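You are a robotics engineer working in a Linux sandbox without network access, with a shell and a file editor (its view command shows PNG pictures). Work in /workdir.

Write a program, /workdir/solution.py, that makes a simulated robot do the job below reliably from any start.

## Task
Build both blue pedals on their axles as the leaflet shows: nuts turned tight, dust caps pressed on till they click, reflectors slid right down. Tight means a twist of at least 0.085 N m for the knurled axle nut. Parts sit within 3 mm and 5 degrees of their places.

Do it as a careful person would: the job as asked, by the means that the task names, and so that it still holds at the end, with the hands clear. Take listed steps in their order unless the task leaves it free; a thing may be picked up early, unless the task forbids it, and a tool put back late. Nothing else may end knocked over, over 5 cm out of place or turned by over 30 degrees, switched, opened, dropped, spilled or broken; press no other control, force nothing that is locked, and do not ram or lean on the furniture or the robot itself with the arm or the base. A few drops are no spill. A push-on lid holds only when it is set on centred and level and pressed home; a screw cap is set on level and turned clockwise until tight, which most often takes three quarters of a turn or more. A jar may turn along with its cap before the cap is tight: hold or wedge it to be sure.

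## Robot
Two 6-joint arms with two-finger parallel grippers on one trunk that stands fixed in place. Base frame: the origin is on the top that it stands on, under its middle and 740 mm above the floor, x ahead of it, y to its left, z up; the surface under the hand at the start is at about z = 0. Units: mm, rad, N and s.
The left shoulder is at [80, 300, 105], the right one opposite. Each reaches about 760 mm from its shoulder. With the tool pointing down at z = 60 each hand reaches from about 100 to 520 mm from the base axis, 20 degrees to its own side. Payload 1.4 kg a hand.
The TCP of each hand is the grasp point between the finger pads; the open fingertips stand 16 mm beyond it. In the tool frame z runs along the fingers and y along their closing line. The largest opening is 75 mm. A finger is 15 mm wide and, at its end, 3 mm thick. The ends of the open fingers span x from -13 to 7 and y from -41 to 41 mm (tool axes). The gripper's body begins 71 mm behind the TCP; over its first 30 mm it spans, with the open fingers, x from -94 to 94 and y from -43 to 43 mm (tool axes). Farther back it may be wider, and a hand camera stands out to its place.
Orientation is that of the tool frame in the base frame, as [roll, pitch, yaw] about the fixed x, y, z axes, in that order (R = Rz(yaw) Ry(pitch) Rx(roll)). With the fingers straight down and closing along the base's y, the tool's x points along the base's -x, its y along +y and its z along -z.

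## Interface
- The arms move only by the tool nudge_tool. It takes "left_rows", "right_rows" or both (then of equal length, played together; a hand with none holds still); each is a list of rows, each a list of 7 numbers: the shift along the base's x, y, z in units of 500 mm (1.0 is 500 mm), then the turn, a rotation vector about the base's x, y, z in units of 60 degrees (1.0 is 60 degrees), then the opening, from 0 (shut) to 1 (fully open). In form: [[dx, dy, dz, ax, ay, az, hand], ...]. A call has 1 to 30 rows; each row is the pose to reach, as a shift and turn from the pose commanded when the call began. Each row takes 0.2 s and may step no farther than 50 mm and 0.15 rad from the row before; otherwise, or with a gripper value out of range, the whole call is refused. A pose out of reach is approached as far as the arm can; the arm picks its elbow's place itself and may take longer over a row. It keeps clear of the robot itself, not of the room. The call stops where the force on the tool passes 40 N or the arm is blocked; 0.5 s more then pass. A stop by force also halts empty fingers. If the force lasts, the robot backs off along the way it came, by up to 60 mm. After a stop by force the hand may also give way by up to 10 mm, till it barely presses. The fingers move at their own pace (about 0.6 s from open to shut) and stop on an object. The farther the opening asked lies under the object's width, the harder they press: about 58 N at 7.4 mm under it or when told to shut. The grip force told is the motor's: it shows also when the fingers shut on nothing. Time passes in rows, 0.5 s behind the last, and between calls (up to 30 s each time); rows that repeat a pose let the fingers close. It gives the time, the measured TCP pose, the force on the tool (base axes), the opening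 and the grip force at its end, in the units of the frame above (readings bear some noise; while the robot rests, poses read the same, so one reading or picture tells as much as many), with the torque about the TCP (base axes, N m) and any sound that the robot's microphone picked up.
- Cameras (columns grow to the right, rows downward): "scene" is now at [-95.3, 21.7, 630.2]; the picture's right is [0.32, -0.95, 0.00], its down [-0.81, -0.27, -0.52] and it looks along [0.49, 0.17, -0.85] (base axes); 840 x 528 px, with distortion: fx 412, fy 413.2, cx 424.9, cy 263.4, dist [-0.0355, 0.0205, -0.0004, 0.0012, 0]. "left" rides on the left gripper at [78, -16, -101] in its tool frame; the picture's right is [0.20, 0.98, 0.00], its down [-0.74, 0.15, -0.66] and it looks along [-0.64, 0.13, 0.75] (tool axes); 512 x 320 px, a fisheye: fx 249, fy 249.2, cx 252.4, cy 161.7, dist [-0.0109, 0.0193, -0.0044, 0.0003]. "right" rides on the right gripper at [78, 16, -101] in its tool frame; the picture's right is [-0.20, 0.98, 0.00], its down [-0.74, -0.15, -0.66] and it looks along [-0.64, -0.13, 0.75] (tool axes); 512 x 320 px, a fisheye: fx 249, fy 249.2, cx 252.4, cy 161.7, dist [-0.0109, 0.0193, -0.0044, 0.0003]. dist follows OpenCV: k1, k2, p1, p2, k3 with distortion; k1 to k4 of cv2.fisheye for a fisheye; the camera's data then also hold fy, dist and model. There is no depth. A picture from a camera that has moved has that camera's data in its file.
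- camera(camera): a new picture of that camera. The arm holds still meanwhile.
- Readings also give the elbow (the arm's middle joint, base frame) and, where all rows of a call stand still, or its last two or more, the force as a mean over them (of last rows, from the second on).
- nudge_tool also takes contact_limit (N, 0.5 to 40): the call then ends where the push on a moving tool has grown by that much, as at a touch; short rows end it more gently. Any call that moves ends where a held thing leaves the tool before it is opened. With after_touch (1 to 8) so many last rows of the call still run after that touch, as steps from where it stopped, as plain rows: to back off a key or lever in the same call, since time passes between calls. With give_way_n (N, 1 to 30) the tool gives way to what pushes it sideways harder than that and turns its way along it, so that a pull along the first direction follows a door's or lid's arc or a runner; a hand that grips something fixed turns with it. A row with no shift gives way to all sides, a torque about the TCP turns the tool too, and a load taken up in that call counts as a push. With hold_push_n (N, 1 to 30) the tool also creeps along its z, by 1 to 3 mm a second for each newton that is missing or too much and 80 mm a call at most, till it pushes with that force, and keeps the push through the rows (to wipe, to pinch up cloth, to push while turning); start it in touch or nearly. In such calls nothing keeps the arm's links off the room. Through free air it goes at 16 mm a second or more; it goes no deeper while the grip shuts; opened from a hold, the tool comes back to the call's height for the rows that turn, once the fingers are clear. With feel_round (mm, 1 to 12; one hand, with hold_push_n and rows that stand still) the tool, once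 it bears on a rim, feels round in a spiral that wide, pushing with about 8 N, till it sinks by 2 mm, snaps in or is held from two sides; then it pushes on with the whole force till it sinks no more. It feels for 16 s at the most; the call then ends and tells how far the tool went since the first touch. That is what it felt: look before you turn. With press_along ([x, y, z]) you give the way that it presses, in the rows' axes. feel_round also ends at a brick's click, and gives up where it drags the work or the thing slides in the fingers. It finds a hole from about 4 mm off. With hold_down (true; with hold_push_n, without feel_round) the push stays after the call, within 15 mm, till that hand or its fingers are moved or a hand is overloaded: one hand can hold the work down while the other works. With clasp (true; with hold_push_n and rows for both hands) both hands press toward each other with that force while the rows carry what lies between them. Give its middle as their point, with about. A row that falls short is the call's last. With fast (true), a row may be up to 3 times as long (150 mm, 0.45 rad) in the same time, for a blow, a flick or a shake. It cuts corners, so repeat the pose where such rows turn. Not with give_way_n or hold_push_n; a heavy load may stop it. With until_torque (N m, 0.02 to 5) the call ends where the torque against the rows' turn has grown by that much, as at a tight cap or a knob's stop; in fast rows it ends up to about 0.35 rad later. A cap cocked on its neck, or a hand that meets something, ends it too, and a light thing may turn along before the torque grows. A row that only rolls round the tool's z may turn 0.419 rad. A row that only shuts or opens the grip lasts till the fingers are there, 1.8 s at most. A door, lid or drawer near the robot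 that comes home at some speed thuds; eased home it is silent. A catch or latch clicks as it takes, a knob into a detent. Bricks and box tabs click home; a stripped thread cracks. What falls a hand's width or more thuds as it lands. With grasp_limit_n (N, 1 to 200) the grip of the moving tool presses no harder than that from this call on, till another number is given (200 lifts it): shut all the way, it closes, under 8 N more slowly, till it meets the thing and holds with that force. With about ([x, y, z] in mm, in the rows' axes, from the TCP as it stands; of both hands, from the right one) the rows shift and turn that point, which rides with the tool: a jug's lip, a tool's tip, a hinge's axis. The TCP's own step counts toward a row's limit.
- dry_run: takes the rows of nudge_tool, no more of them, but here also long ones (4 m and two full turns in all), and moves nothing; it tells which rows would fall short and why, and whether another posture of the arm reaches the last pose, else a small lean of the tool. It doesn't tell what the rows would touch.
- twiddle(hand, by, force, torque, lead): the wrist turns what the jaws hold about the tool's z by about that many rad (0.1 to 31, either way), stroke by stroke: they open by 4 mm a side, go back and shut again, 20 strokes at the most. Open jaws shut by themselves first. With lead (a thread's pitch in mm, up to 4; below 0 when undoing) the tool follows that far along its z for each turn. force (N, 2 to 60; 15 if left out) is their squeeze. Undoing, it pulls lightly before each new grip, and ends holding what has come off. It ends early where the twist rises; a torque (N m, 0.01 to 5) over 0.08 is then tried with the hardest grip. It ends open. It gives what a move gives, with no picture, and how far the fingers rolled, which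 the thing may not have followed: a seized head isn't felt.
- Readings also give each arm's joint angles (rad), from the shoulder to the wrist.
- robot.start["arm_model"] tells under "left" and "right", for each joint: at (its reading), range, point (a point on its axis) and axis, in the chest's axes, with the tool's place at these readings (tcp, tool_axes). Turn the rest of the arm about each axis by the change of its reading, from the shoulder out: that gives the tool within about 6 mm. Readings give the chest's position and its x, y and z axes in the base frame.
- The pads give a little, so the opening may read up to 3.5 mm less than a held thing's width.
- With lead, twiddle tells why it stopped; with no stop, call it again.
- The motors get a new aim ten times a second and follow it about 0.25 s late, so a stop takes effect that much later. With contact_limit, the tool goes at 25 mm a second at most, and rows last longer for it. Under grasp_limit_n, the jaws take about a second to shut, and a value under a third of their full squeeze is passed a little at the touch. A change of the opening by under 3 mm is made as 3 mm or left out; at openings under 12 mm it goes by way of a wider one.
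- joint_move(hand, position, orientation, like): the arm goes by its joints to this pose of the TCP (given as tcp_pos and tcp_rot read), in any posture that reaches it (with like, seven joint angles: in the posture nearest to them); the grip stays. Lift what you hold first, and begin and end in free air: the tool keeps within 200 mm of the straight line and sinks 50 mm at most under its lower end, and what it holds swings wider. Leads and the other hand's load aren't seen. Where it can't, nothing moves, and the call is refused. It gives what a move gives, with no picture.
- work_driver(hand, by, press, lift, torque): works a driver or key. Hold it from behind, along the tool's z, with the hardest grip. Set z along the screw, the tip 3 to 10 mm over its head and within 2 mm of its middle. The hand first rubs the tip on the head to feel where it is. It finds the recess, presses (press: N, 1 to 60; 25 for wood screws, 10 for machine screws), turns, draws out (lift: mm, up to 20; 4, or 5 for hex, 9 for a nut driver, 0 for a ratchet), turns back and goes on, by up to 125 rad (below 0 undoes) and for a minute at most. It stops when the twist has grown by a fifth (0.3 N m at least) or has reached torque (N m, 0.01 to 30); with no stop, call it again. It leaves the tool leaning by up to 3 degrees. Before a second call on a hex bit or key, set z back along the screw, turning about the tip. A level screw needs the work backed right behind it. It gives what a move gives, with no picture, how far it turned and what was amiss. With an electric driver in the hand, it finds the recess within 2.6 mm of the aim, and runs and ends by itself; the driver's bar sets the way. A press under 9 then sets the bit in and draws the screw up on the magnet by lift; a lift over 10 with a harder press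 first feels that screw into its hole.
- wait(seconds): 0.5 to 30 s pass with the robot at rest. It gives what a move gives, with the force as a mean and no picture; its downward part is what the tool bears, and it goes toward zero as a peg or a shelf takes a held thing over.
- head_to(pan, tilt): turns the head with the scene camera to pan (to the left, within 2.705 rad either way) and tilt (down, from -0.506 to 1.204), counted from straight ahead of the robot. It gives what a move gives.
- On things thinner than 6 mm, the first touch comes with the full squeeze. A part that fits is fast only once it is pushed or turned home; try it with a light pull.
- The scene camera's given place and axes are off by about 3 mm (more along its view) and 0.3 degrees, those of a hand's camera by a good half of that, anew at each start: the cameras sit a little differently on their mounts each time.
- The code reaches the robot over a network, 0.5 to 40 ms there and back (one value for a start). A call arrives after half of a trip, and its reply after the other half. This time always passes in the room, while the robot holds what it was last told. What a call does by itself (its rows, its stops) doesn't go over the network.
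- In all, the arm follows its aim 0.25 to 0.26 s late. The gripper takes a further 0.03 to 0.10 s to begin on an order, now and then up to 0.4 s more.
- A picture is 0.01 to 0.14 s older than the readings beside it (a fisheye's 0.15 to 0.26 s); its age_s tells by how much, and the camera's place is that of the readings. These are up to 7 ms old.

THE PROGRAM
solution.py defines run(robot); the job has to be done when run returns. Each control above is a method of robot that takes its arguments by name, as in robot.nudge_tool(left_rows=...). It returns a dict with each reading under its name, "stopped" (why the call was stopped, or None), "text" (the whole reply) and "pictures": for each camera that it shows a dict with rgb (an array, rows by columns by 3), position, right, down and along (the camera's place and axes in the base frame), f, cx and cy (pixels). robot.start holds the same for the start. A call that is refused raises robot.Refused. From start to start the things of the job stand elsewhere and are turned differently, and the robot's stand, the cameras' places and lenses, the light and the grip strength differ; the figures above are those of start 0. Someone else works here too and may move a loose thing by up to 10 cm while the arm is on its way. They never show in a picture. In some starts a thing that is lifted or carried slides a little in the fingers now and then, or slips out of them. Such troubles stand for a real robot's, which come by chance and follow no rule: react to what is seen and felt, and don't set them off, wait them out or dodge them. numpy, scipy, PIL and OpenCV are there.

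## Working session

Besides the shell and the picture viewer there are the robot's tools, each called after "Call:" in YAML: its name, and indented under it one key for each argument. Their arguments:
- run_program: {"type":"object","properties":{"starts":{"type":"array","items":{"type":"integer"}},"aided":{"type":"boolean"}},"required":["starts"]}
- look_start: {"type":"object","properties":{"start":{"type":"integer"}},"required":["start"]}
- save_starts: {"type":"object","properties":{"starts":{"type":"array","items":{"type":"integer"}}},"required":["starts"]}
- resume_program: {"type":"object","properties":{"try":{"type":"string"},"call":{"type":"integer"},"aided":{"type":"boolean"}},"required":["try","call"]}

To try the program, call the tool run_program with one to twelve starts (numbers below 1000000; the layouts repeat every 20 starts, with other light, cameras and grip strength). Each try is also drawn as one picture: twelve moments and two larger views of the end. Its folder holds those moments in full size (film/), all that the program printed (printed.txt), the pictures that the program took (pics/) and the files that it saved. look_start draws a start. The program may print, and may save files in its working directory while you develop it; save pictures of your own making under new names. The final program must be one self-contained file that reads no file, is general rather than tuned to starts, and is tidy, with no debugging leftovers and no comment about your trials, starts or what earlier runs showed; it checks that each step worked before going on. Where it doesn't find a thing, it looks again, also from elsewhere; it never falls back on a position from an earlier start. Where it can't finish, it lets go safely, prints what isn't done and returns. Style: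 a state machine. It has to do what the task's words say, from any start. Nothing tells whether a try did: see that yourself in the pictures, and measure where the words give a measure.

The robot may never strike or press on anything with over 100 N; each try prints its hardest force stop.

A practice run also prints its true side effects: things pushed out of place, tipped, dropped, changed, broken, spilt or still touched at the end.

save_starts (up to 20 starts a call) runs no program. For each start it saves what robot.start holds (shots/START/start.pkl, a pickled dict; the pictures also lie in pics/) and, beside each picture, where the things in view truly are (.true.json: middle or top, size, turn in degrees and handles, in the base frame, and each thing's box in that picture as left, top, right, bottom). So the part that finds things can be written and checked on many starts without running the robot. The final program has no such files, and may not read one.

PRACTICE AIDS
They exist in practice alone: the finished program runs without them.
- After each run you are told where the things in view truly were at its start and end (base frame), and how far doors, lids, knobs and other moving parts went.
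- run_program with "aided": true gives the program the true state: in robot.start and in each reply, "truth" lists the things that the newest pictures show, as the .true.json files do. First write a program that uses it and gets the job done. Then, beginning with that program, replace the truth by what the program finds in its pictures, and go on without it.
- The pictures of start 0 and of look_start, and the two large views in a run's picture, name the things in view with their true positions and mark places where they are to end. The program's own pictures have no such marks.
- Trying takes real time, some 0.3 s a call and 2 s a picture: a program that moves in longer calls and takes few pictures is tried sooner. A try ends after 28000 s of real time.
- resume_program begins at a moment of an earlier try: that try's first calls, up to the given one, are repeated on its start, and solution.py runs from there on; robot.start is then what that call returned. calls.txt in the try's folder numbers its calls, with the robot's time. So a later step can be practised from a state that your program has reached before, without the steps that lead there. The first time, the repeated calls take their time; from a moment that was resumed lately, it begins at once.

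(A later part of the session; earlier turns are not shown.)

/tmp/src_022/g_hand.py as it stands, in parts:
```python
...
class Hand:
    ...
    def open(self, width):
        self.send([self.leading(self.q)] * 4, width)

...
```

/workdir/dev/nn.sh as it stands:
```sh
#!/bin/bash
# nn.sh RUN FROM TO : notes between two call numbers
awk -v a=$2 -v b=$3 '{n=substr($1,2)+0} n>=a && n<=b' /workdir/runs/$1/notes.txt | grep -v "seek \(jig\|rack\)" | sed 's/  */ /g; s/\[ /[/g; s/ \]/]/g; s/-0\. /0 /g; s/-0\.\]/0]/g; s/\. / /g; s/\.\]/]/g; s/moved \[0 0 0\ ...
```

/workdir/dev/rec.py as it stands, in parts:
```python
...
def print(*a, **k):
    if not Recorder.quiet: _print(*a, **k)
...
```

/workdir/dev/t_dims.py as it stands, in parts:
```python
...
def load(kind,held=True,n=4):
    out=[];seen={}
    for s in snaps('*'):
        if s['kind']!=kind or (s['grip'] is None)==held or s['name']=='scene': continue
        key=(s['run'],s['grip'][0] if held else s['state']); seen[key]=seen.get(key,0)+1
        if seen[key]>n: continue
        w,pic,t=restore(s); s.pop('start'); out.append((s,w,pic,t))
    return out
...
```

```bash
cd /workdir; grep -n "== tighten" runs/022_start144/notes.txt | head -20; grep -n "XX" runs/022_start144/notes.txt | head -20 | cut -c1-120
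```

```text
241:#1084 == tighten nut right cost 0.0 lean 18 12 -108 from [383.   -6.8 125.4]
301:#1257 == tighten nut left cost 0.0 lean 12 -57 -177 from [382.9 133.6 125.7]
333:#1347 == tighten nut left cost 0.0 lean 12 -57 -177 from [383.2 133.7 122.1]
350:#1379 == tighten nut left cost 0.0 lean 12 -57 -177 from [383.  133.2 122.5]
377:#1445 == tighten nut left cost 0.0 lean 12 -57 -177 from [383.  133.4 121.2]
394:#1476 == tighten nut left cost 0.0 lean 12 -57 -177 from [382.9 133.3 120.9]
413:#1516 == tighten nut left cost 0.0 lean 12 -57 -177 from [382.9 133.4 119.8]
429:#1543 == tighten nut left cost 0.0 lean 12 -57 -177 from [382.9 133.5 119.9]
445:#1570 == tighten nut left cost 0.0 lean 12 -57 -177 from [382.9 133.4 119.8]
460:#1597 == tighten nut left cost 0.0 lean 12 -57 -177 from [382.9 133.5 119.8]
474:#1624 == tighten nut left cost 0.0 lean 12 -57 -177 from [382.8 133.4 119.9]
108:#536    XX Trouble('stopped in row 6 (right hand): the held thing left the tool; the commanded pose is now the measu
325:#1341    XX Trouble('the fingers have not got the nut')
338:#1371    XX Trouble('the fingers have not got the nut')
366:#1437    XX Trouble('the fingers have not got the nut')
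382:#1468    XX Trouble('the fingers have not got the nut')
403:#1508    XX Trouble('the fingers have not got the nut')
418:#1535    XX Trouble('the fingers have not got the nut')
434:#1562    XX Trouble('the fingers have not got the nut')
448:#1589    XX Trouble('the fingers have not got the nut')
463:#1616    XX Trouble('the fingers have not got the nut')
612:#2206    XX Trouble('the reflector catches at a height of 99 mm')
625:#2247    XX Trouble('the reflector catches at a height of 99 mm')
638:#2288    XX Trouble('the reflector catches at a height of 99 mm')
652:#2329    XX Trouble('the reflector catches at a height of 100 mm')
691:#2373    XX Trouble('the reflector catches at a height of 23 mm')
711:#2414    XX Trouble('the reflector catches at a height of 23 mm')
742:#2455    XX Trouble('the reflector catches at a height of 23 mm')
777:#2496    XX Trouble('the reflector catches at a height of 23 mm')
810:#2537    XX Trouble('the reflector catches at a height of 23 mm')
845:#2578    XX Trouble('the reflector catches at a height of 23 mm')
```

```bash
cd /workdir; dev/nn.sh 022_start144 1084 1700 190 | grep -v "seek \(body\|cap\|reflector\)" | head -190
```

```text
#1084 seek nut seen 0.81/0.81 at [383 -6.8 125.4] moved [0.1 -0.1 -0.4] [0.1 0 0] true-est [2 -3.1 0.1] z [126.0, 137.0] tilt 0 est 0.1
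#1084 == tighten nut right cost 0.0 lean 18 12 -108 from [383 -6.8 125.4]
#1086 seek nut seen 0.78/0.79 at [383.1 -6.7 125.2] moved [0.1 0.1 -0.2] [0 0 0] true-est [1.9 -3.3 0.3] z [126.0, 137.0] tilt 0 est 0.0
#1089 glide to z 144.6 miss [0.4 -0.1 1.3] F [6.2, 6.5, 4.6] w 28.3
#1098 open [-0.05, 0.05, 0.05] grip 24.4 16.8
#1102 open [0.1, 0.09, 0.05] grip 23.7 16.8
#1104 seek nut seen 0.71/0.72 at [383 -6.7 124.8] moved [-0.1 0 0.3] [0 0 0] true-est [2 -3.3 -0.3] z [125.0, 136.0] tilt 0 est 0.0
#1107 open [0.04, 0.02, 0.09] grip 24.1 16.8
#1111 open [0.09, -0.05, 0.08] grip 24.6 16.8
#1113 seek nut seen 0.69/0.70 at [383 -6.7 124.1] true-est [2 -3.3 0.4] z [124.0, 135.0] tilt 0 est 0.0
#1116 open [0.09, -0.02, 0.07] grip 23.7 16.8
#1120 open [0.07, 0.04, 0.07] grip 24.0 16.8
#1122 seek nut seen 0.69/0.71 at [383 -6.7 123.5] moved [0 0 0.1] [0 0 0] true-est [2 -3.3 0] z [124.0, 135.0] tilt 0 est 0.0
#1125 open [0.01, 0.04, 0.09] grip 24.3 16.8
#1129 open [0.06, 0.06, 0.06] grip 23.3 16.8
#1131 seek nut seen 0.67/0.68 at [383 -6.7 122.9] true-est [2 -3.3 -0.4] z [123.0, 134.0] tilt 0 est 0.0
#1134 open [0.12, -0.06, 0.05] grip 23.6 16.6
#1138 open [-0.04, 0.07, 0.09] grip 24.1 16.8
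#1140 seek nut seen 0.71/0.74 at [383 -6.7 122.1] moved [0 0 -0.1] [0 0 0] true-est [2 -3.3 0.4] z [122.0, 133.0] tilt 0 est 0.1
#1143 open [-0.04, 0.04, 0.11] grip 23.7 16.8
#1147 open [0.08, 0.07, 0.08] grip 23.9 16.8
#1149 seek nut seen 0.69/0.71 at [383 -6.7 121.4] moved [0 0 -0.1] [0 0 0] true-est [2.1 -3.3 0.1] z [122.0, 133.0] tilt 0 est 0.1
#1152 open [0.03, 0.02, 0.07] grip 24.5 16.8
#1156 open [0.08, 0.09, 0.07] grip 36.9 16.6
#1158 seek nut seen 0.72/0.73 at [382.9 -6.7 120.7] true-est [2.1 -3.3 -0.2] z [121.0, 132.0] tilt 0 est 0.1
#1161 open [-0.05, -0.01, 0.04] grip 37.2 16.6
#1165 open [0.1, -0.06, 0.1] grip 36.4 16.6
#1167 seek nut seen 0.71/0.70 at [382.9 -6.7 120.1] moved [0 0 0.1] [0 0 0] true-est [2.1 -3.3 0.4] z [120.0, 131.0] tilt 0 est 0.1
#1170 open [-0.05, 0.06, 0.11] grip 35.4 16.8
#1174 open [0.07, 0.02, 0.09] grip 35.1 16.8
#1178 open [0.21, -0.07, 0.06] grip 36.3 16.6
#1182 open [-0.06, 0.1, 0.03] grip 50.0 16.8
#1186 open [0.09, -0.07, 0.37] grip 49.8 16.4
#1188 seek nut seen 0.61/0.62 at [382.9 -6.7 119.5] moved [0 0 -0.5] [0 0 0] true-est [2.1 -3.3 0] z [120.0, 131.0] tilt 0 est 0.1
#1191 open [0.09, 0.04, 0.38] grip 49.4 16.4
#1193 == approach nut left cost 2.7 lean 12 -90 -120 from [313.4 7.8 0]
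#1195 short [-5.4 -9.1 22.8 -12.2 7.2 23.7] [0 0 1 -1 0 0]
#1196 seek nut seen 0.27/0.71 at [312.6 9.4 0] moved [-0.8 1.6 0] [0 0 0] true-est [2.4 -4.4 0.5] z [0.0, 11.0] tilt 0 est 0.0
#1200 short [2.4 -20.1 12.1 -8.5 -1.5 13] [1 1 1 -1 1 1]
#1205 seek nut seen 0.68/0.69 at [312.6 9.4 0] moved [-0.1 0 0] [0 0 0] true-est [2.4 -4.4 0.5] z [0.0, 11.0] tilt 0 est 0.0
#1205 == grasp 
#1206 glide to z 19.1 miss [1.9 0.1 1.2] F [2.5, -1.3, 1.6] w 33.4
#1208 take nut 0.65 at [314.3 9.1 0.2] moved [1.7 -0.3 0.2] w 16.8 50.0 true-est [2.8 -5.1 0.3] z [0.0, 11.0] tilt 0 est 0.2
#1210 seek nut seen 0.67/0.71 at [315.6 8.6 17.3] true-est [2.4 -5.5 0.2] z [17.0, 28.0] tilt 0 est 0.6
#1210 == bring 
#1212 seek nut seen 0.70/0.72 at [384.4 133.8 133.1] true-est [3.5 -3.8 -0.6] z [132.0, 143.0] tilt 2 est 1.3
#1212 == align 
#1221 seek nut seen 0.74/0.75 at [385.5 135 129.2] true-est [2.5 -4 -0.7] z [129.0, 140.0] tilt 1 est 0.1
#1230 seek nut seen 0.62/0.60 at [383.1 132 129.9] true-est [2.9 -4 -0.4] z [129.0, 140.0] tilt 1 est 0.4
#1239 seek nut seen 0.61/0.62 at [383.7 137.7 129.5] true-est [2.3 -3.6 -1] z [129.0, 140.0] tilt 1 est 1.1
#1248 seek nut seen 0.34/0.66 at [382.4 133.2 126] moved [-0.4 0.2 -0.9] [-0.1 -0.1 0] true-est [2.5 -3.2 -0.5] z [126.0, 137.0] tilt 0 est 0.7
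#1248 == insert 
#1249 glide to z 146.7 miss [0.2 0.6 0.3] F [4.4, -1.6, 5.1] w 16.4
#1249 == press_home 
#1250 press 4 [382.4 133.5 124.9] F [-1.9, 1.8, 6.1]
#1251 press 8 [382.3 133.6 123.7] F [0.1, 0.6, 11.7]
#1254 seek nut seen 0.65/0.65 at [382.9 133.4 125.5] true-est [2.1 -3.4 0] z [126.0, 137.0] tilt 0 est 0.5
#1254 == release 
#1254 open None grip 49.7 16.4
#1256 == check 
#1257 seek nut seen 0.81/0.83 at [382.9 133.6 125.7] moved [0 0.2 -0.1] [-0.1 0 0] true-est [2.1 -3.6 -0.2] z [126.0, 137.0] tilt 0 est 0.1
#1257 == tighten nut left cost 0.0 lean 12 -57 -177 from [382.9 133.6 125.7]
#1258 short [-4 -11.3 0.6 -3.3 -2.3 25.6] [0 1 0 0 0 0]
#1259 seek nut seen 0.68/0.68 at [383 133.6 125.6] moved [0 0 -0.1] [0 0 0] true-est [2 -3.6 -0.1] z [126.0, 137.0] tilt 0 est 0.1
#1268 glide to z 144.7 miss [1.1 0.8 -5.8] F [5.5, -1.8, 2.2] w 28.3
#1277 open [0.01, -0.11, 0.21] grip 23.5 17.2
#1281 open [-0.04, -0.11, 0.09] grip 24.3 17.8
#1285 open [0.1, -0.09, 0.09] grip 23.8 17.2
#1287 seek nut seen 0.68/0.70 at [383.2 133.6 123.6] moved [0.2 0 -1.5] [0 0 0] true-est [1.8 -3.6 0.9] z [125.0, 136.0] tilt 0 est 0.0
#1290 open [0.03, -0.02, 0.15] grip 25.1 17.8
#1294 open [0.02, -0.12, 0.21] grip 24.4 17.4
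#1296 seek nut seen 0.70/0.69 at [383.2 133.6 122.6] moved [0 0 -0.6] [0 0 0] true-est [1.8 -3.6 1.9] z [124.0, 135.0] tilt 0 est 0.0
#1299 open [0.0, -0.05, 0.15] grip 22.5 17.8
#1303 open [0.02, -0.06, 0.06] grip 23.9 18.1
#1307 open [0.01, -0.06, 0.16] grip 23.8 17.8
#1309 seek nut seen 0.68/0.70 at [383.2 133.6 122.7] moved [0 0 0.8] [0 0 0] true-est [1.8 -3.6 1.8] z [124.0, 135.0] tilt 0 est 0.0
#1312 open [0.05, -0.09, 0.19] grip 24.0 17.6
#1316 open [0.04, -0.09, 0.06] grip 24.0 17.8
#1320 open [0.01, -0.08, 0.2] grip 21.7 17.8
#1322 seek nut seen 0.67/0.67 at [383.2 133.6 122.4] moved [0 0 -0.1] [0 0 0] true-est [1.8 -3.6 1.1] z [124.0, 135.0] tilt 0 est 0.0
#1325 open [0.03, -0.09, 0.21] grip 24.3 17.6
#1329 open [0.01, -0.13, 0.19] grip 24.1 17.8
#1333 open [-0.01, -0.1, 0.15] grip 21.3 18.1
#1337 open [0.02, -0.07, 0.15] grip 23.0 17.6
#1339 seek nut seen 0.71/0.72 at [383.2 133.6 121.6] moved [0 0 -0.3] [0 0 0] true-est [1.8 -3.6 1.9] z [123.0, 134.0] tilt 0 est 0.0
#1341 XX Trouble('the fingers have not got the nut')
#1341 == recover 
#1341 open [0.1, 0.03, 0.14] grip 24.0 26.2
#1343 == survey 
#1347 == tighten nut left cost 0.0 lean 12 -57 -177 from [383.2 133.7 122.1]
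#1349 short [-4.6 -10.2 10.9 -10.4 -6.1 21.3] [0 0 0 0 0 0]
#1350 seek nut seen 0.56/0.62 at [383.2 133.7 122.2] moved [0 0 0.2] [0 0 0] true-est [1.8 -3.7 1.3] z [123.0, 134.0] tilt 0 est 0.0
#1359 glide to z 141.3 miss [1.3 0.3 -5.8] F [5.2, -2.1, 2.7] w 27.3
#1368 open [0.02, -0.1, 0.17] grip 21.9 17.6
#1371 XX Trouble('the fingers have not got the nut')
#1371 == recover 
#1371 open [0.01, -0.07, -0.05] grip 23.1 25.6
#1373 == survey 
#1374 short [1.1 -5.2 -27.2 0.2 12.4 5.7] [-1 -1 1 0 1 1]
#1377 == search 
#1378 short [7.7 -4.8 -13 11.4 22.8 31.2] [1 0 1 -1 0 -1]
#1379 seek nut seen 0.78/0.80 at [383 133.2 122.5] moved [0 -0.2 2.5] [0 0 0] true-est [2 -3.2 0] z [123.0, 134.0] tilt 0 est 0.0
#1379 == tighten nut left cost 0.0 lean 12 -57 -177 from [383 133.2 122.5]
#1380 short [-2.7 -13.6 2.3 -4.4 -2.3 23.7] [0 1 0 0 0 0]
#1381 seek nut seen 0.70/0.70 at [382.7 133.3 122.7] moved [-0.3 0.1 0.1] [0 0 0] true-est [2.3 -3.3 -0.2] z [123.0, 134.0] tilt 0 est 0.0
#1390 glide to z 141.8 miss [1.1 -0.6 -5.7] F [4.7, -2.4, 2.5] w 26.9
#1399 open [0.03, -0.14, 0.19] grip 22.5 17.6
#1403 open [0.01, -0.09, 0.06] grip 21.1 17.8
#1407 open [-0.01, -0.09, 0.06] grip 24.5 16.8
#1409 seek nut seen 0.66/0.66 at [382.7 133.3 122.2] moved [0 0 0.1] [0 0 0] true-est [2.3 -3.3 0.3] z [122.0, 133.0] tilt 0 est 0.1
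#1412 open [-0.01, -0.08, 0.17] grip 21.2 17.8
#1416 open [-0.01, 0.0, 0.27] grip 24.5 17.6
#1420 open [-0.01, -0.04, 0.25] grip 25.0 17.6
#1422 seek nut seen 0.69/0.68 at [382.7 133.3 121.9] moved [0 0 -0.3] [0 0 0] true-est [2.3 -3.3 -0.4] z [122.0, 133.0] tilt 0 est 0.1
#1425 open [0.02, -0.09, 0.16] grip 22.5 17.6
#1429 open [0.02, -0.09, 0.19] grip 22.4 17.6
#1433 open [-0.01, -0.08, 0.18] grip 23.3 17.8
#1435 seek nut seen 0.70/0.69 at [382.7 133.3 121.6] moved [0 0 -0.2] [0 0 0] true-est [2.3 -3.3 -0.1] z [121.0, 132.0] tilt 0 est 0.1
#1437 XX Trouble('the fingers have not got the nut')
#1437 == recover 
#1437 open [-0.03, -0.07, -0.03] grip 22.8 25.4
#1439 == survey 
#1440 short [-5.2 -3.7 -31.7 20 8.6 -3.7] [-1 -1 1 0 1 1]
#1443 == search 
#1445 seek nut seen 0.80/0.82 at [383 133.4 121.2] moved [0.1 0 1.2] [0 0 0] true-est [2 -3.4 0.3] z [121.0, 132.0] tilt 0 est 0.0
#1445 == tighten nut left cost 0.0 lean 12 -57 -177 from [383 133.4 121.2]
#1447 seek nut seen 0.58/0.60 at [382.8 133.5 121.3] moved [-0.3 0 0.2] [0 0 0] true-est [2.2 -3.5 0.2] z [121.0, 132.0] tilt 0 est 0.1
#1452 short [1.3 -20.9 17.2 -6.7 -1.8 10.5] [1 1 1 -1 1 1]
#1456 glide to z 140.4 miss [1.5 -0.4 -2.3] F [4.9, -0.9, 2.2] w 27.5
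#1465 open [-0.01, -0.13, 0.2] grip 23.7 17.8
#1468 XX Trouble('the fingers have not got the nut')
#1468 == recover 
#1468 open [0.04, -0.09, -0.04] grip 23.8 25.8
#1470 == survey 
#1471 short [-2.9 -2.7 -36.6 -5.3 8.7 2.4] [-1 -1 1 0 1 1]
#1474 == search 
#1475 short [3.9 -3 0.1 8.1 21.7 21.1] [1 0 1 -1 0 -1]
#1476 seek nut seen 0.84/0.85 at [382.9 133.3 120.9] moved [0 -0.1 0.9] [0 0 0] true-est [2.1 -3.3 0.6] z [121.0, 132.0] tilt 0 est 0.0
#1476 == tighten nut left cost 0.0 lean 12 -57 -177 from [382.9 133.3 120.9]
#1477 short [0.7 -8.1 2.3 1.7 -2 20] [0 0 0 0 0 0]
#1478 seek nut seen 0.52/0.53 at [382.9 133.3 120.9] true-est [2.1 -3.3 0.6] z [121.0, 132.0] tilt 0 est 0.0
#1484 short [2.3 -25.5 14.2 -8.7 2.1 11.8] [1 1 1 -1 1 1]
#1487 glide to z 140.0 miss [0.7 0.5 -7.8] F [4.7, -1.8, 2.4] w 27.3
#1496 open [0.02, -0.15, 0.16] grip 34.2 17.4
#1500 open [0.05, -0.1, 0.13] grip 40.6 17.4
#1502 seek nut seen 0.63/0.67 at [382.8 133.3 120.3] moved [-0.1 0 0] [0 0 0] true-est [2.2 -3.3 0.2] z [121.0, 132.0] tilt 0 est 0.1
#1505 open [-0.01, -0.12, 0.19] grip 34.3 17.4
#1508 XX Trouble('the fingers have not got the nut')
#1508 == recover 
#1508 open [0.0, 0.04, 0.04] grip 39.1 26.0
#1510 == survey 
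#1514 == search 
#1516 seek nut seen 0.73/0.77 at [382.9 133.4 119.8] moved [-0.1 -0.1 -0.2] [0 0 0] true-est [2.1 -3.4 0.7] z [120.0, 131.0] tilt 0 est 0.1
#1516 == tighten nut left cost 0.0 lean 12 -57 -177 from [382.9 133.4 119.8]
#1517 short [0.5 -4.1 -3.4 2.4 -1.2 20.1] [0 0 1 0 0 0]
#1518 seek nut seen 0.60/0.64 at [382.7 133.4 119.9] moved [-0.1 0 0.1] [0 0 0] true-est [2.3 -3.4 0.6] z [120.0, 131.0] tilt 0 est 0.1
#1523 short [2.6 -20.2 3 -4.6 0.2 12.1] [1 1 1 -1 1 1]
#1527 glide to z 139.0 miss [1.1 -0.2 -4.7] F [5.1, -1.9, 2.9] w 27.9
#1535 XX Trouble('the fingers have not got the nut')
#1535 == recover 
#1535 open [-0.03, 0.0, 0.06] grip 38.9 26.0
#1537 == survey 
#1538 short [-1.3 -4.9 -23.1 2.9 6.9 -1.2] [-1 -1 1 0 1 1]
#1541 == search 
#1543 seek nut seen 0.77/0.79 at [382.9 133.5 119.9] moved [0 0.1 -0.1] [0 0 0] true-est [2.1 -3.5 0.6] z [120.0, 131.0] tilt 0 est 0.0
#1543 == tighten nut left cost 0.0 lean 12 -57 -177 from [382.9 133.5 119.9]
#1545 seek nut seen 0.59/0.60 at [382.7 133.6 120] moved [-0.2 0 0.1] [0 0 0] true-est [2.3 -3.6 0.5] z [120.0, 131.0] tilt 0 est 0.1
#1552 short [-0.7 -21.1 10.8 -4.8 2.7 6.7] [1 1 1 -1 1 1]
#1553 short [-3.9 -22.1 2.6 -2 -1.3 5.9] [1 1 1 -1 1 1]
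#1554 glide to z 139.1 miss [0.6 1 -7.4] F [5.9, -3.3, 2.6] w 27.9
#1562 XX Trouble('the fingers have not got the nut')
#1562 == recover 
#1562 open [0.04, 0.01, 0.08] grip 39.3 26.0
#1564 == survey 
#1565 short [-2.1 -6 -29.9 4.1 10.4 0.5] [-1 -1 1 0 1 1]
#1568 == search 
#1570 seek nut seen 0.81/0.84 at [382.9 133.4 119.8] moved [0 0 -0.2] [0 -0.1 0] true-est [2.1 -3.4 0.7] z [120.0, 131.0] tilt 0 est 0.1
#1570 == tighten nut left cost 0.0 lean 12 -57 -177 from [382.9 133.4 119.8]
#1572 seek nut seen 0.54/0.58 at [382.7 133.5 119.9] moved [-0.1 0 0.1] [0 0 0] true-est [2.3 -3.5 0.6] z [120.0, 131.0] tilt 0 est 0.1
#1581 glide to z 139.0 miss [1.2 0 -6] F [3.9, -2.5, 2.7] w 27.9
#1589 XX Trouble('the fingers have not got the nut')
#1589 == recover 
#1589 open [0.0, -0.09, -0.13] grip 38.9 25.6
#1591 == survey 
#1592 short [-4.1 0.9 -29.8 5.8 9 0.9] [-1 -1 1 0 1 1]
#1595 == search 
#1596 short [3.4 -1.9 -14.4 15.1 20 17.7] [1 0 1 -1 0 -1]
#1597 seek nut seen 0.82/0.85 at [382.9 133.5 119.8] moved [0 0 -0.2] [0 0 0] true-est [2.1 -3.5 0.7] z [120.0, 131.0] tilt 0 est 0.1
#1597 == tighten nut left cost 0.0 lean 12 -57 -177 from [382.9 133.5 119.8]
#1599 seek nut seen 0.57/0.61 at [382.7 133.5 119.9] moved [-0.1 0 0.1] [0 0 0] true-est [2.3 -3.5 0.6] z [120.0, 131.0] tilt 0 est 0.1
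```

```bash
cd /workdir; cat /tmp/jd.txt; pkill xargs; pkill -f jdump.py; export OMP_NUM_THREADS=1 OPENBLAS_NUM_THREADS=1; sed -i "s/^LIMIT={/LIMIT={'022_start144':2420,'022_start145':900,/" dev/jdump.py; (timeout 560 python3 dev/jdump.py 022_start144 &  timeout 560 python3 dev/jdump.py 022_start149; wait)
```

```text
022_start140 602 140 of 1693 1694
022_start141 788 159 of 1645 1646
022_start149 1015 198 of 2250 2251
022_start144 1214 189 of 2420 3053
```

```bash
cd /workdir; cat > /tmp/p1.py <<'E'
import pickle,sys,numpy as np
np.set_printoptions(precision=1,suppress=True,linewidth=220)
J=pickle.load(open('snaps/%s.j'%sys.argv[1],'rb'))
a,b=int(sys.argv[2]),int(sys.argv[3])
for j in J:
    if a<=j['call']<=b and len(j['cmd']):
        print(j['call'],j['side'][0],j['state'][:6],len(j['cmd']),'q',np.round(j['q'],3),'dq',(j['q']-j['q0'])*1000,'cmd-q',(j['cmd'][-1]-j['q'])*1000,'load %.1f'%j['load'][1],'z',j['tcp'][2])
E
python3 /tmp/p1.py 022_start144 1210 1290
```

```text
1211 l bring 25 q [ 0.5  0.4  1.3  1.3  1.6 -0.1] dq [-396.2 -104.5 -302.2  375.3  121.4  654. ] cmd-q [  0.  -50.4  11.8 -11.9  30.4  43.8] load 8.2 z 153.4
1213 l align 9 q [ 0.5  0.3  1.3  1.3  1.6 -0.1] dq [ 12.5 -19.6  47.3 -39.    2.7  -3. ] cmd-q [ 12.1  -3.3  21.8 -17.6  31.9  44.1] load 8.1 z 148.4
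1214 l align 10 q [ 0.5  0.3  1.3  1.3  1.6 -0.1] dq [ 0.  -0.7  0.1 -2.4  1.8  3.4] cmd-q [ 12.2  -2.6  20.9 -14.7  31.4  40.7] load 8.1 z 148.7
1215 l align 10 q [ 0.5  0.3  1.3  1.3  1.6 -0.1] dq [-1.9 -0.2 -0.6  1.2  3.1 -1.9] cmd-q [ 14.2  -2.4  20.8 -14.8  29.3  42.6] load 8.1 z 148.9
1216 l align 10 q [ 0.5  0.3  1.3  1.3  1.6 -0.1] dq [-2.2 -0.6  0.6  1.1  7.5 -3.5] cmd-q [ 15.5  -1.7  19.7 -15.1  22.1  46.1] load 8.1 z 148.9
1217 l align 10 q [ 0.5  0.3  1.3  1.3  1.6 -0.1] dq [ -3.4   1.   -0.5  -1.3 -12.2  -0.1] cmd-q [ 18.5  -2.8  19.5 -13.2  33.2  46.2] load 8.1 z 148.7
1218 l align 9 q [ 0.5  0.3  1.3  1.3  1.6 -0.1] dq [ 7.  -0.2 -0.1 -0.   8.5  4.1] cmd-q [ 11.8  -2.6  19.1 -12.3  26.   42.1] load 8.1 z 148.8
1219 l align 9 q [ 0.5  0.3  1.3  1.3  1.6 -0.1] dq [-5.1  0.4  0.4 -2.1 -1.1  0.8] cmd-q [17.1 -2.9 18.1 -9.3 26.7 41.3] load 8.1 z 148.5
1220 l align 9 q [ 0.5  0.3  1.3  1.3  1.6 -0.1] dq [-0.1 -1.3  1.9 -1.2 -2.4 -4.6] cmd-q [17.1 -1.7 15.6 -6.8 28.9 45.9] load 8.1 z 148.6
1222 l align 9 q [ 0.5  0.3  1.3  1.3  1.6 -0.1] dq [ 8.6 -0.1  9.7 -0.4  2.   5.1] cmd-q [14.4  0.2  6.6 -5.  26.4 40. ] load 8.1 z 146.1
1223 l align 9 q [ 0.5  0.3  1.3  1.3  1.6 -0.1] dq [-2.1  0.  -0.1  0.3 -6.8 -3. ] cmd-q [15.9  0.2  5.2 -3.7 33.  43.1] load 8.1 z 146.2
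1224 l align 9 q [ 0.5  0.3  1.3  1.3  1.6 -0.1] dq [ 4.7 -0.2 -9.9  3.5  6.   5. ] cmd-q [11.   0.4 13.5 -5.7 28.1 38. ] load 8.1 z 148.7
1225 l align 9 q [ 0.5  0.3  1.3  1.3  1.6 -0.1] dq [-1.4  2.1 -1.9  2.8 -2.7 -4.2] cmd-q [12.6 -1.7 14.7 -7.7 30.7 42.2] load 8.1 z 148.4
1226 l align 9 q [ 0.5  0.3  1.3  1.3  1.6 -0.1] dq [-0.7  1.2 -2.8  0.4  1.6  2.5] cmd-q [13.7 -2.9 17.3 -7.9 29.6 39.8] load 8.1 z 148.7
1227 l align 9 q [ 0.5  0.3  1.3  1.3  1.6 -0.1] dq [ 0.5 -0.7  6.5 -1.7  2.1 -3.2] cmd-q [13.8 -2.2 11.1 -6.  27.6 42.9] load 8.1 z 147.4
1228 l align 9 q [ 0.5  0.3  1.3  1.3  1.6 -0.1] dq [ -0.1   2.  -10.7   6.9  -5.2  -2. ] cmd-q [ 14.3  -4.2  20.8 -12.5  32.5  44.9] load 8.1 z 149.3
1229 l align 9 q [ 0.5  0.3  1.3  1.3  1.6 -0.1] dq [ 1.  -0.2 -0.1 -1.2  3.1  3.7] cmd-q [ 12.6  -4.   21.9 -12.1  30.1  41.2] load 8.1 z 149.4
1231 l align 9 q [ 0.5  0.3  1.3  1.3  1.6 -0.1] dq [-1.8  0.3  6.  -1.9  3.4  2.8] cmd-q [  9.9  -4.3  17.3 -10.6  27.8  39.1] load 8.1 z 147.8
1232 l align 9 q [ 0.5  0.3  1.3  1.3  1.6 -0.1] dq [-10.5   0.   -4.2   3.  -10.5  -8.7] cmd-q [ 20.   -4.3  21.6 -13.9  38.   47.8] load 8.1 z 148.9
1233 l align 9 q [ 0.5  0.4  1.3  1.3  1.6 -0.1] dq [ 4.7  0.7 -1.1  0.5 20.7  1.5] cmd-q [ 15.8  -5.   23.5 -15.3  18.9  46.2] load 8.1 z 148.9
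1234 l align 9 q [ 0.5  0.3  1.3  1.3  1.6 -0.1] dq [ -1.8  -1.5   1.3  -2.3 -13.4  -1.6] cmd-q [ 17.2  -3.5  23.1 -13.9  30.9  47.8] load 8.1 z 149.0
1235 l align 9 q [ 0.5  0.3  1.3  1.3  1.6 -0.1] dq [ 2.2 -0.1  0.3  0.7  6.7  5.1] cmd-q [ 15.   -3.4  23.4 -15.1  24.5  42.7] load 8.1 z 149.0
1236 l align 9 q [ 0.5  0.3  1.3  1.3  1.6 -0.1] dq [-5.3 -0.1  0.7  0.5 -3.5 -3.5] cmd-q [ 19.8  -3.3  23.4 -16.2  26.9  46.2] load 8.1 z 148.8
1237 l align 9 q [ 0.5  0.3  1.3  1.3  1.6 -0.1] dq [ 2.4 -0.2  1.   0.6 -5.2 -1.4] cmd-q [ 18.   -3.1  22.8 -17.4  31.8  47.6] load 8.1 z 148.7
1238 l align 9 q [ 0.5  0.3  1.3  1.3  1.6 -0.1] dq [ 2.4 -2.4  2.3  0.4 13.2  3.3] cmd-q [ 15.7  -0.7  20.9 -18.7  19.3  44.3] load 8.1 z 149.0
1240 l align 9 q [ 0.5  0.3  1.3  1.3  1.6 -0.1] dq [  6.7   3.8  -4.6  -5.5 -21.9   3.3] cmd-q [ 14.3  -4.7  24.9 -15.2  34.4  41.8] load 8.1 z 148.9
1241 l align 9 q [ 0.5  0.3  1.3  1.3  1.6 -0.1] dq [-1.9 -0.5 11.1 -4.8  9.  -1.6] cmd-q [ 15.7  -4.2  14.4 -10.4  26.7  43.4] load 8.1 z 146.1
1242 l align 9 q [ 0.5  0.3  1.3  1.3  1.6 -0.1] dq [-1.9  0.4 -0.6 -0.1 -3.9 -1.3] cmd-q [17.5 -4.6 13.6 -9.4 30.1 44.7] load 8.1 z 146.2
1243 l align 9 q [ 0.5  0.3  1.3  1.3  1.6 -0.1] dq [ 0.   0.1 -0.   0.2  0.   0. ] cmd-q [17.7 -4.7 12.4 -8.7 30.4 44.7] load 8.1 z 146.2
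1244 l align 9 q [ 0.5  0.3  1.3  1.3  1.6 -0.1] dq [ 2.   0.  -0.  -0.1  3.6 -1.6] cmd-q [16.  -4.8 11.1 -7.7 27.2 46.3] load 8.1 z 146.2
1245 l align 9 q [ 0.5  0.3  1.3  1.3  1.6 -0.1] dq [-2.1  0.   0.1  0.3 -3.4  1.6] cmd-q [17.9 -4.8  9.8 -7.1 30.2 44.7] load 8.1 z 146.2
1246 l align 9 q [ 0.5  0.4  1.3  1.3  1.6 -0.1] dq [-0.7  0.1 -0.1 -0.1 -2.2 -3.2] cmd-q [19.  -4.9  8.6 -6.1 32.7 47.9] load 8.1 z 146.2
1247 l align 9 q [ 0.5  0.3  1.3  1.3  1.6 -0.1] dq [-0.7 -0.1 -0.6  0.7 -0.9  1.1] cmd-q [20.  -4.8  8.  -5.9 34.3 46.8] load 8.1 z 146.3
1249 l insert 5 q [ 0.5  0.3  1.3  1.3  1.6 -0.1] dq [-2.  -8.   8.1 -8.3  3.1  5.3] cmd-q [  7.1 -33.   19.3 -15.9  36.2  40.1] load 8.1 z 147.0
1250 l press_ 6 q [ 0.5  0.3  1.3  1.3  1.6 -0.1] dq [ 1.5  3.   2.1 -1.3 -3.3 -0.9] cmd-q [ 7.1 18.4 28.8 -8.5 16.8 18.4] load 8.1 z 145.5
1251 l press_ 6 q [ 0.5  0.3  1.3  1.3  1.6 -0.1] dq [-0.1  0.4  1.7 -0.4 -0.1 -1.3] cmd-q [ 7.1 34.6 46.  -8.2 16.3 19.8] load 8.1 z 144.9
1252 l press_ 6 q [ 0.5  0.3  1.3  1.3  1.6 -0.1] dq [-2.  -1.7 -2.8  1.1 -1.2 -1. ] cmd-q [ 6.1 -9.  -1.1  6.9  9.6 10.6] load 8.1 z 146.2
1253 l press_ 2 q [ 0.5  0.3  1.3  1.3  1.6 -0.1] dq [ 0.4  0.5 -1.   0.6 -0.1  0.2] cmd-q [  4.7 -11.2  -2.8   7.    8.5   9.4] load 8.1 z 146.2
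1255 l releas 4 q [ 0.5  0.3  1.3  1.3  1.6 -0.1] dq [ 0.2 -0.7  0.9 -0.5  1.3 -0.7] cmd-q [  4.6 -10.4  -4.9   7.8   7.1  10.1] load 8.1 z 146.3
1256 l releas 9 q [ 0.5  0.4  1.2  1.4  1.6 -0.1] dq [   0.    32.8 -152.7  120.3   -0.4   -3.2] cmd-q [  4.6   3.1 -26.   33.1   7.7  12.8] load 8.2 z 172.8
1258 l tighte 20 q [ 0.5  0.4  1.2  1.4  1.4 -1.1] dq [  29.3    2.3   34.9   69.4 -160.2 -986.2] cmd-q [  8.6  -5.2  13.2  20.6 -16.1  12.4] load 8.2 z 162.2
1260 l tighte 9 q [ 0.5  0.4  1.2  1.4  1.4 -1. ] dq [ -4.6  -0.1  37.6 -38.3  11.5  18. ] cmd-q [  9.3 -13.8  23.8 -17.4  15.   42.7] load 8.2 z 153.1
1261 l tighte 9 q [ 0.5  0.4  1.2  1.4  1.4 -1. ] dq [-0.6 -4.3  3.9 -0.8 -2.3 -0. ] cmd-q [  9.3  -9.6  21.5 -18.2  15.8  42.7] load 8.2 z 153.6
1262 l tighte 9 q [ 0.5  0.4  1.2  1.4  1.4 -1. ] dq [ 1.8 -6.6  2.1 -4.1  1.3  6.7] cmd-q [  6.9  -2.9  20.7 -15.6  12.8  36. ] load 8.2 z 155.4
1263 l tighte 9 q [ 0.5  0.4  1.2  1.4  1.4 -1. ] dq [-2.7  1.8  0.1 -0.8 -5.6 -6.4] cmd-q [  8.8  -4.7  21.6 -15.4  16.8  42.5] load 8.2 z 154.7
1264 l tighte 9 q [ 0.5  0.4  1.2  1.4  1.4 -1. ] dq [ 1.1 -0.3  3.5  0.7  2.4  3. ] cmd-q [  7.4  -4.4  19.  -16.7  13.4  39.5] load 8.2 z 154.0
1265 l tighte 9 q [ 0.5  0.4  1.3  1.4  1.4 -1. ] dq [ 3.3  0.4  8.5 -4.8 -0.1  3.4] cmd-q [  3.5  -4.8  10.9 -12.6  11.9  36. ] load 8.2 z 151.7
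1266 l tighte 9 q [ 0.5  0.4  1.3  1.4  1.4 -1. ] dq [-4.5 -0.5 -5.3  0.4 -3.6 -6.7] cmd-q [  6.8  -4.3  14.8 -12.7  14.   42.7] load 8.2 z 153.3
1267 l tighte 9 q [ 0.5  0.4  1.2  1.4  1.4 -1. ] dq [-3.5  0.3 -3.6  1.1  0.2  1.2] cmd-q [ 10.   -4.5  18.1 -13.6  13.   41.5] load 8.2 z 154.1
1268 l tighte 7 q [ 0.5  0.4  1.3  1.3  1.4 -1. ] dq [  0.7  -2.   64.9 -50.5  -6.3   0.2] cmd-q [ 10.8 -49.8  19.5 -18.4 -14.6  40.4] load 8.2 z 138.4
1269 l tighte 14 q [ 0.5  0.4  1.3  1.2  1.5 -0.2] dq [ -20.7  -10.8   29.5 -116.8  140.6  850.2] cmd-q [ -4.6 -53.3  14.   -6.9  23.9  41.9] load 8.2 z 136.0
1270 l tighte 14 q [ 0.5  0.4  1.3  1.3  1.4 -1.1] dq [  26.2    2.6  -32.   115.9 -134.4 -865.3] cmd-q [  5.9  -5.2 -16.5  21.5 -20.    9.4] load 8.2 z 142.1
1271 l tighte 15 q [ 0.5  0.4  1.3  1.2  1.5 -0.2] dq [ -30.    -5.6   32.4 -114.4  127.2  865. ] cmd-q [ -0.2 -50.7  13.6  -7.7  31.7  41.6] load 8.2 z 136.8
1272 l tighte 14 q [ 0.5  0.4  1.3  1.4  1.4 -1.1] dq [  27.5   11.1  -41.8  119.4 -132.6 -867.2] cmd-q [  8.5 -10.7  -7.   16.6 -14.5  11.5] load 8.2 z 142.4
1273 l tighte 15 q [ 0.5  0.4  1.3  1.2  1.5 -0.2] dq [ -25.7  -10.8   43.9 -119.   136.5  863.3] cmd-q [ -2.1 -51.   11.5  -8.1  27.8  45.4] load 8.2 z 136.2
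1274 l tighte 14 q [ 0.5  0.4  1.3  1.3  1.4 -1.1] dq [  28.5    6.2  -37.2  117.  -132.8 -858.4] cmd-q [  5.6  -6.1 -13.7  18.7 -18.2   6.6] load 8.2 z 142.4
1275 l tighte 29 q [0.5 0.4 1.3 1.3 1.7 1. ] dq [ -56.4   -4.7   24.   -31.   338.2 2040.3] cmd-q [  3.6  -0.6 -38.6  54.1  35.9  49.1] load 8.1 z 138.2
1276 l tighte 7 q [0.5 0.4 1.3 1.3 1.7 1. ] dq [ -2.1  -1.3   2.6   1.1  -1.1 -14.2] cmd-q [  5.1 -11.1  -5.4   4.5   4.2  23.7] load 8.1 z 137.9
1277 l tighte 28 q [ 0.5  0.4  1.3  1.3  1.4 -1. ] dq [   58.5    11.5   -16.7    21.3  -349.4 -2015.3] cmd-q [  5.7 -11.6 -23.5  27.3  -6.   -4.3] load 8.2 z 138.0
1278 l tighte 4 q [ 0.5  0.4  1.3  1.3  1.4 -1.1] dq [-1.9 -1.  -3.   1.   1.2 -8.7] cmd-q [ -0.3 -11.4   1.1   3.8   2.   18.3] load 8.2 z 139.0
1279 l tighte 15 q [ 0.5  0.4  1.3  1.2  1.5 -0.2] dq [ -28.2  -12.3   30.4 -108.7  142.5  858.8] cmd-q [ -0.4 -49.3  11.5  -8.8  29.2  42.9] load 8.2 z 136.9
1280 l tighte 7 q [ 0.5  0.4  1.3  1.2  1.5 -0.2] dq [ 0.4  1.2  0.8 -0.7 -7.3 -2.2] cmd-q [  2.6 -13.6  -3.6   6.3  10.4  11.7] load 8.2 z 136.2
1281 l tighte 14 q [ 0.5  0.4  1.3  1.4  1.4 -1.1] dq [  26.2   16.5  -30.3  117.7 -135.1 -862.1] cmd-q [  9.1 -15.9 -21.4  18.   -7.2   9.9] load 8.2 z 136.9
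1282 l tighte 4 q [ 0.5  0.4  1.3  1.3  1.4 -1.1] dq [-4.   0.  -2.2 -0.6  1.5 -3.8] cmd-q [  1.9 -12.4   0.2   5.5   1.7  13.4] load 8.2 z 137.4
1283 l tighte 29 q [0.5 0.4 1.3 1.3 1.7 1. ] dq [ -47.   -14.4   22.1  -31.6  346.9 2047.6] cmd-q [  1.7  -0.8 -41.6  54.1  36.7  49. ] load 8.1 z 137.2
1284 l tighte 7 q [0.5 0.4 1.3 1.3 1.7 1. ] dq [-0.  -2.4  2.2  4.1  0.2 -5.5] cmd-q [  3.  -10.   -5.    1.5   2.9  15. ] load 8.1 z 137.6
1285 l tighte 28 q [ 0.5  0.4  1.3  1.3  1.4 -1.1] dq [   52.6    14.7   -20.8    24.1  -346.9 -2031.3] cmd-q [  7.6 -13.9 -22.   21.4  -8.9   2.8] load 8.2 z 137.3
1286 l tighte 4 q [ 0.5  0.4  1.3  1.3  1.4 -1.1] dq [-3.6 -0.2 -2.1  1.4  2.3 -3.8] cmd-q [  1.4 -12.2   0.1   3.5   0.9  13.3] load 8.2 z 138.0
1288 l tighte 29 q [0.5 0.4 1.3 1.3 1.7 1. ] dq [ -46.5  -11.6   30.3  -41.4  346.8 2045.8] cmd-q [  2.2  -1.2 -42.1  53.6  33.2  44.4] load 8.2 z 134.6
1289 l tighte 7 q [0.5 0.4 1.3 1.3 1.7 1. ] dq [-0.8 -2.4  3.   6.4  1.  -7.2] cmd-q [  3.7 -10.   -5.8  -1.    2.1  16.7] load 8.1 z 134.7
1290 l tighte 28 q [ 0.5  0.4  1.3  1.3  1.4 -1. ] dq [   54.1    12.1   -19.1    20.3  -343.  -2026.1] cmd-q [  4.6 -13.1 -24.8  26.2 -16.1  -6.3] load 8.2 z 135.2
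```

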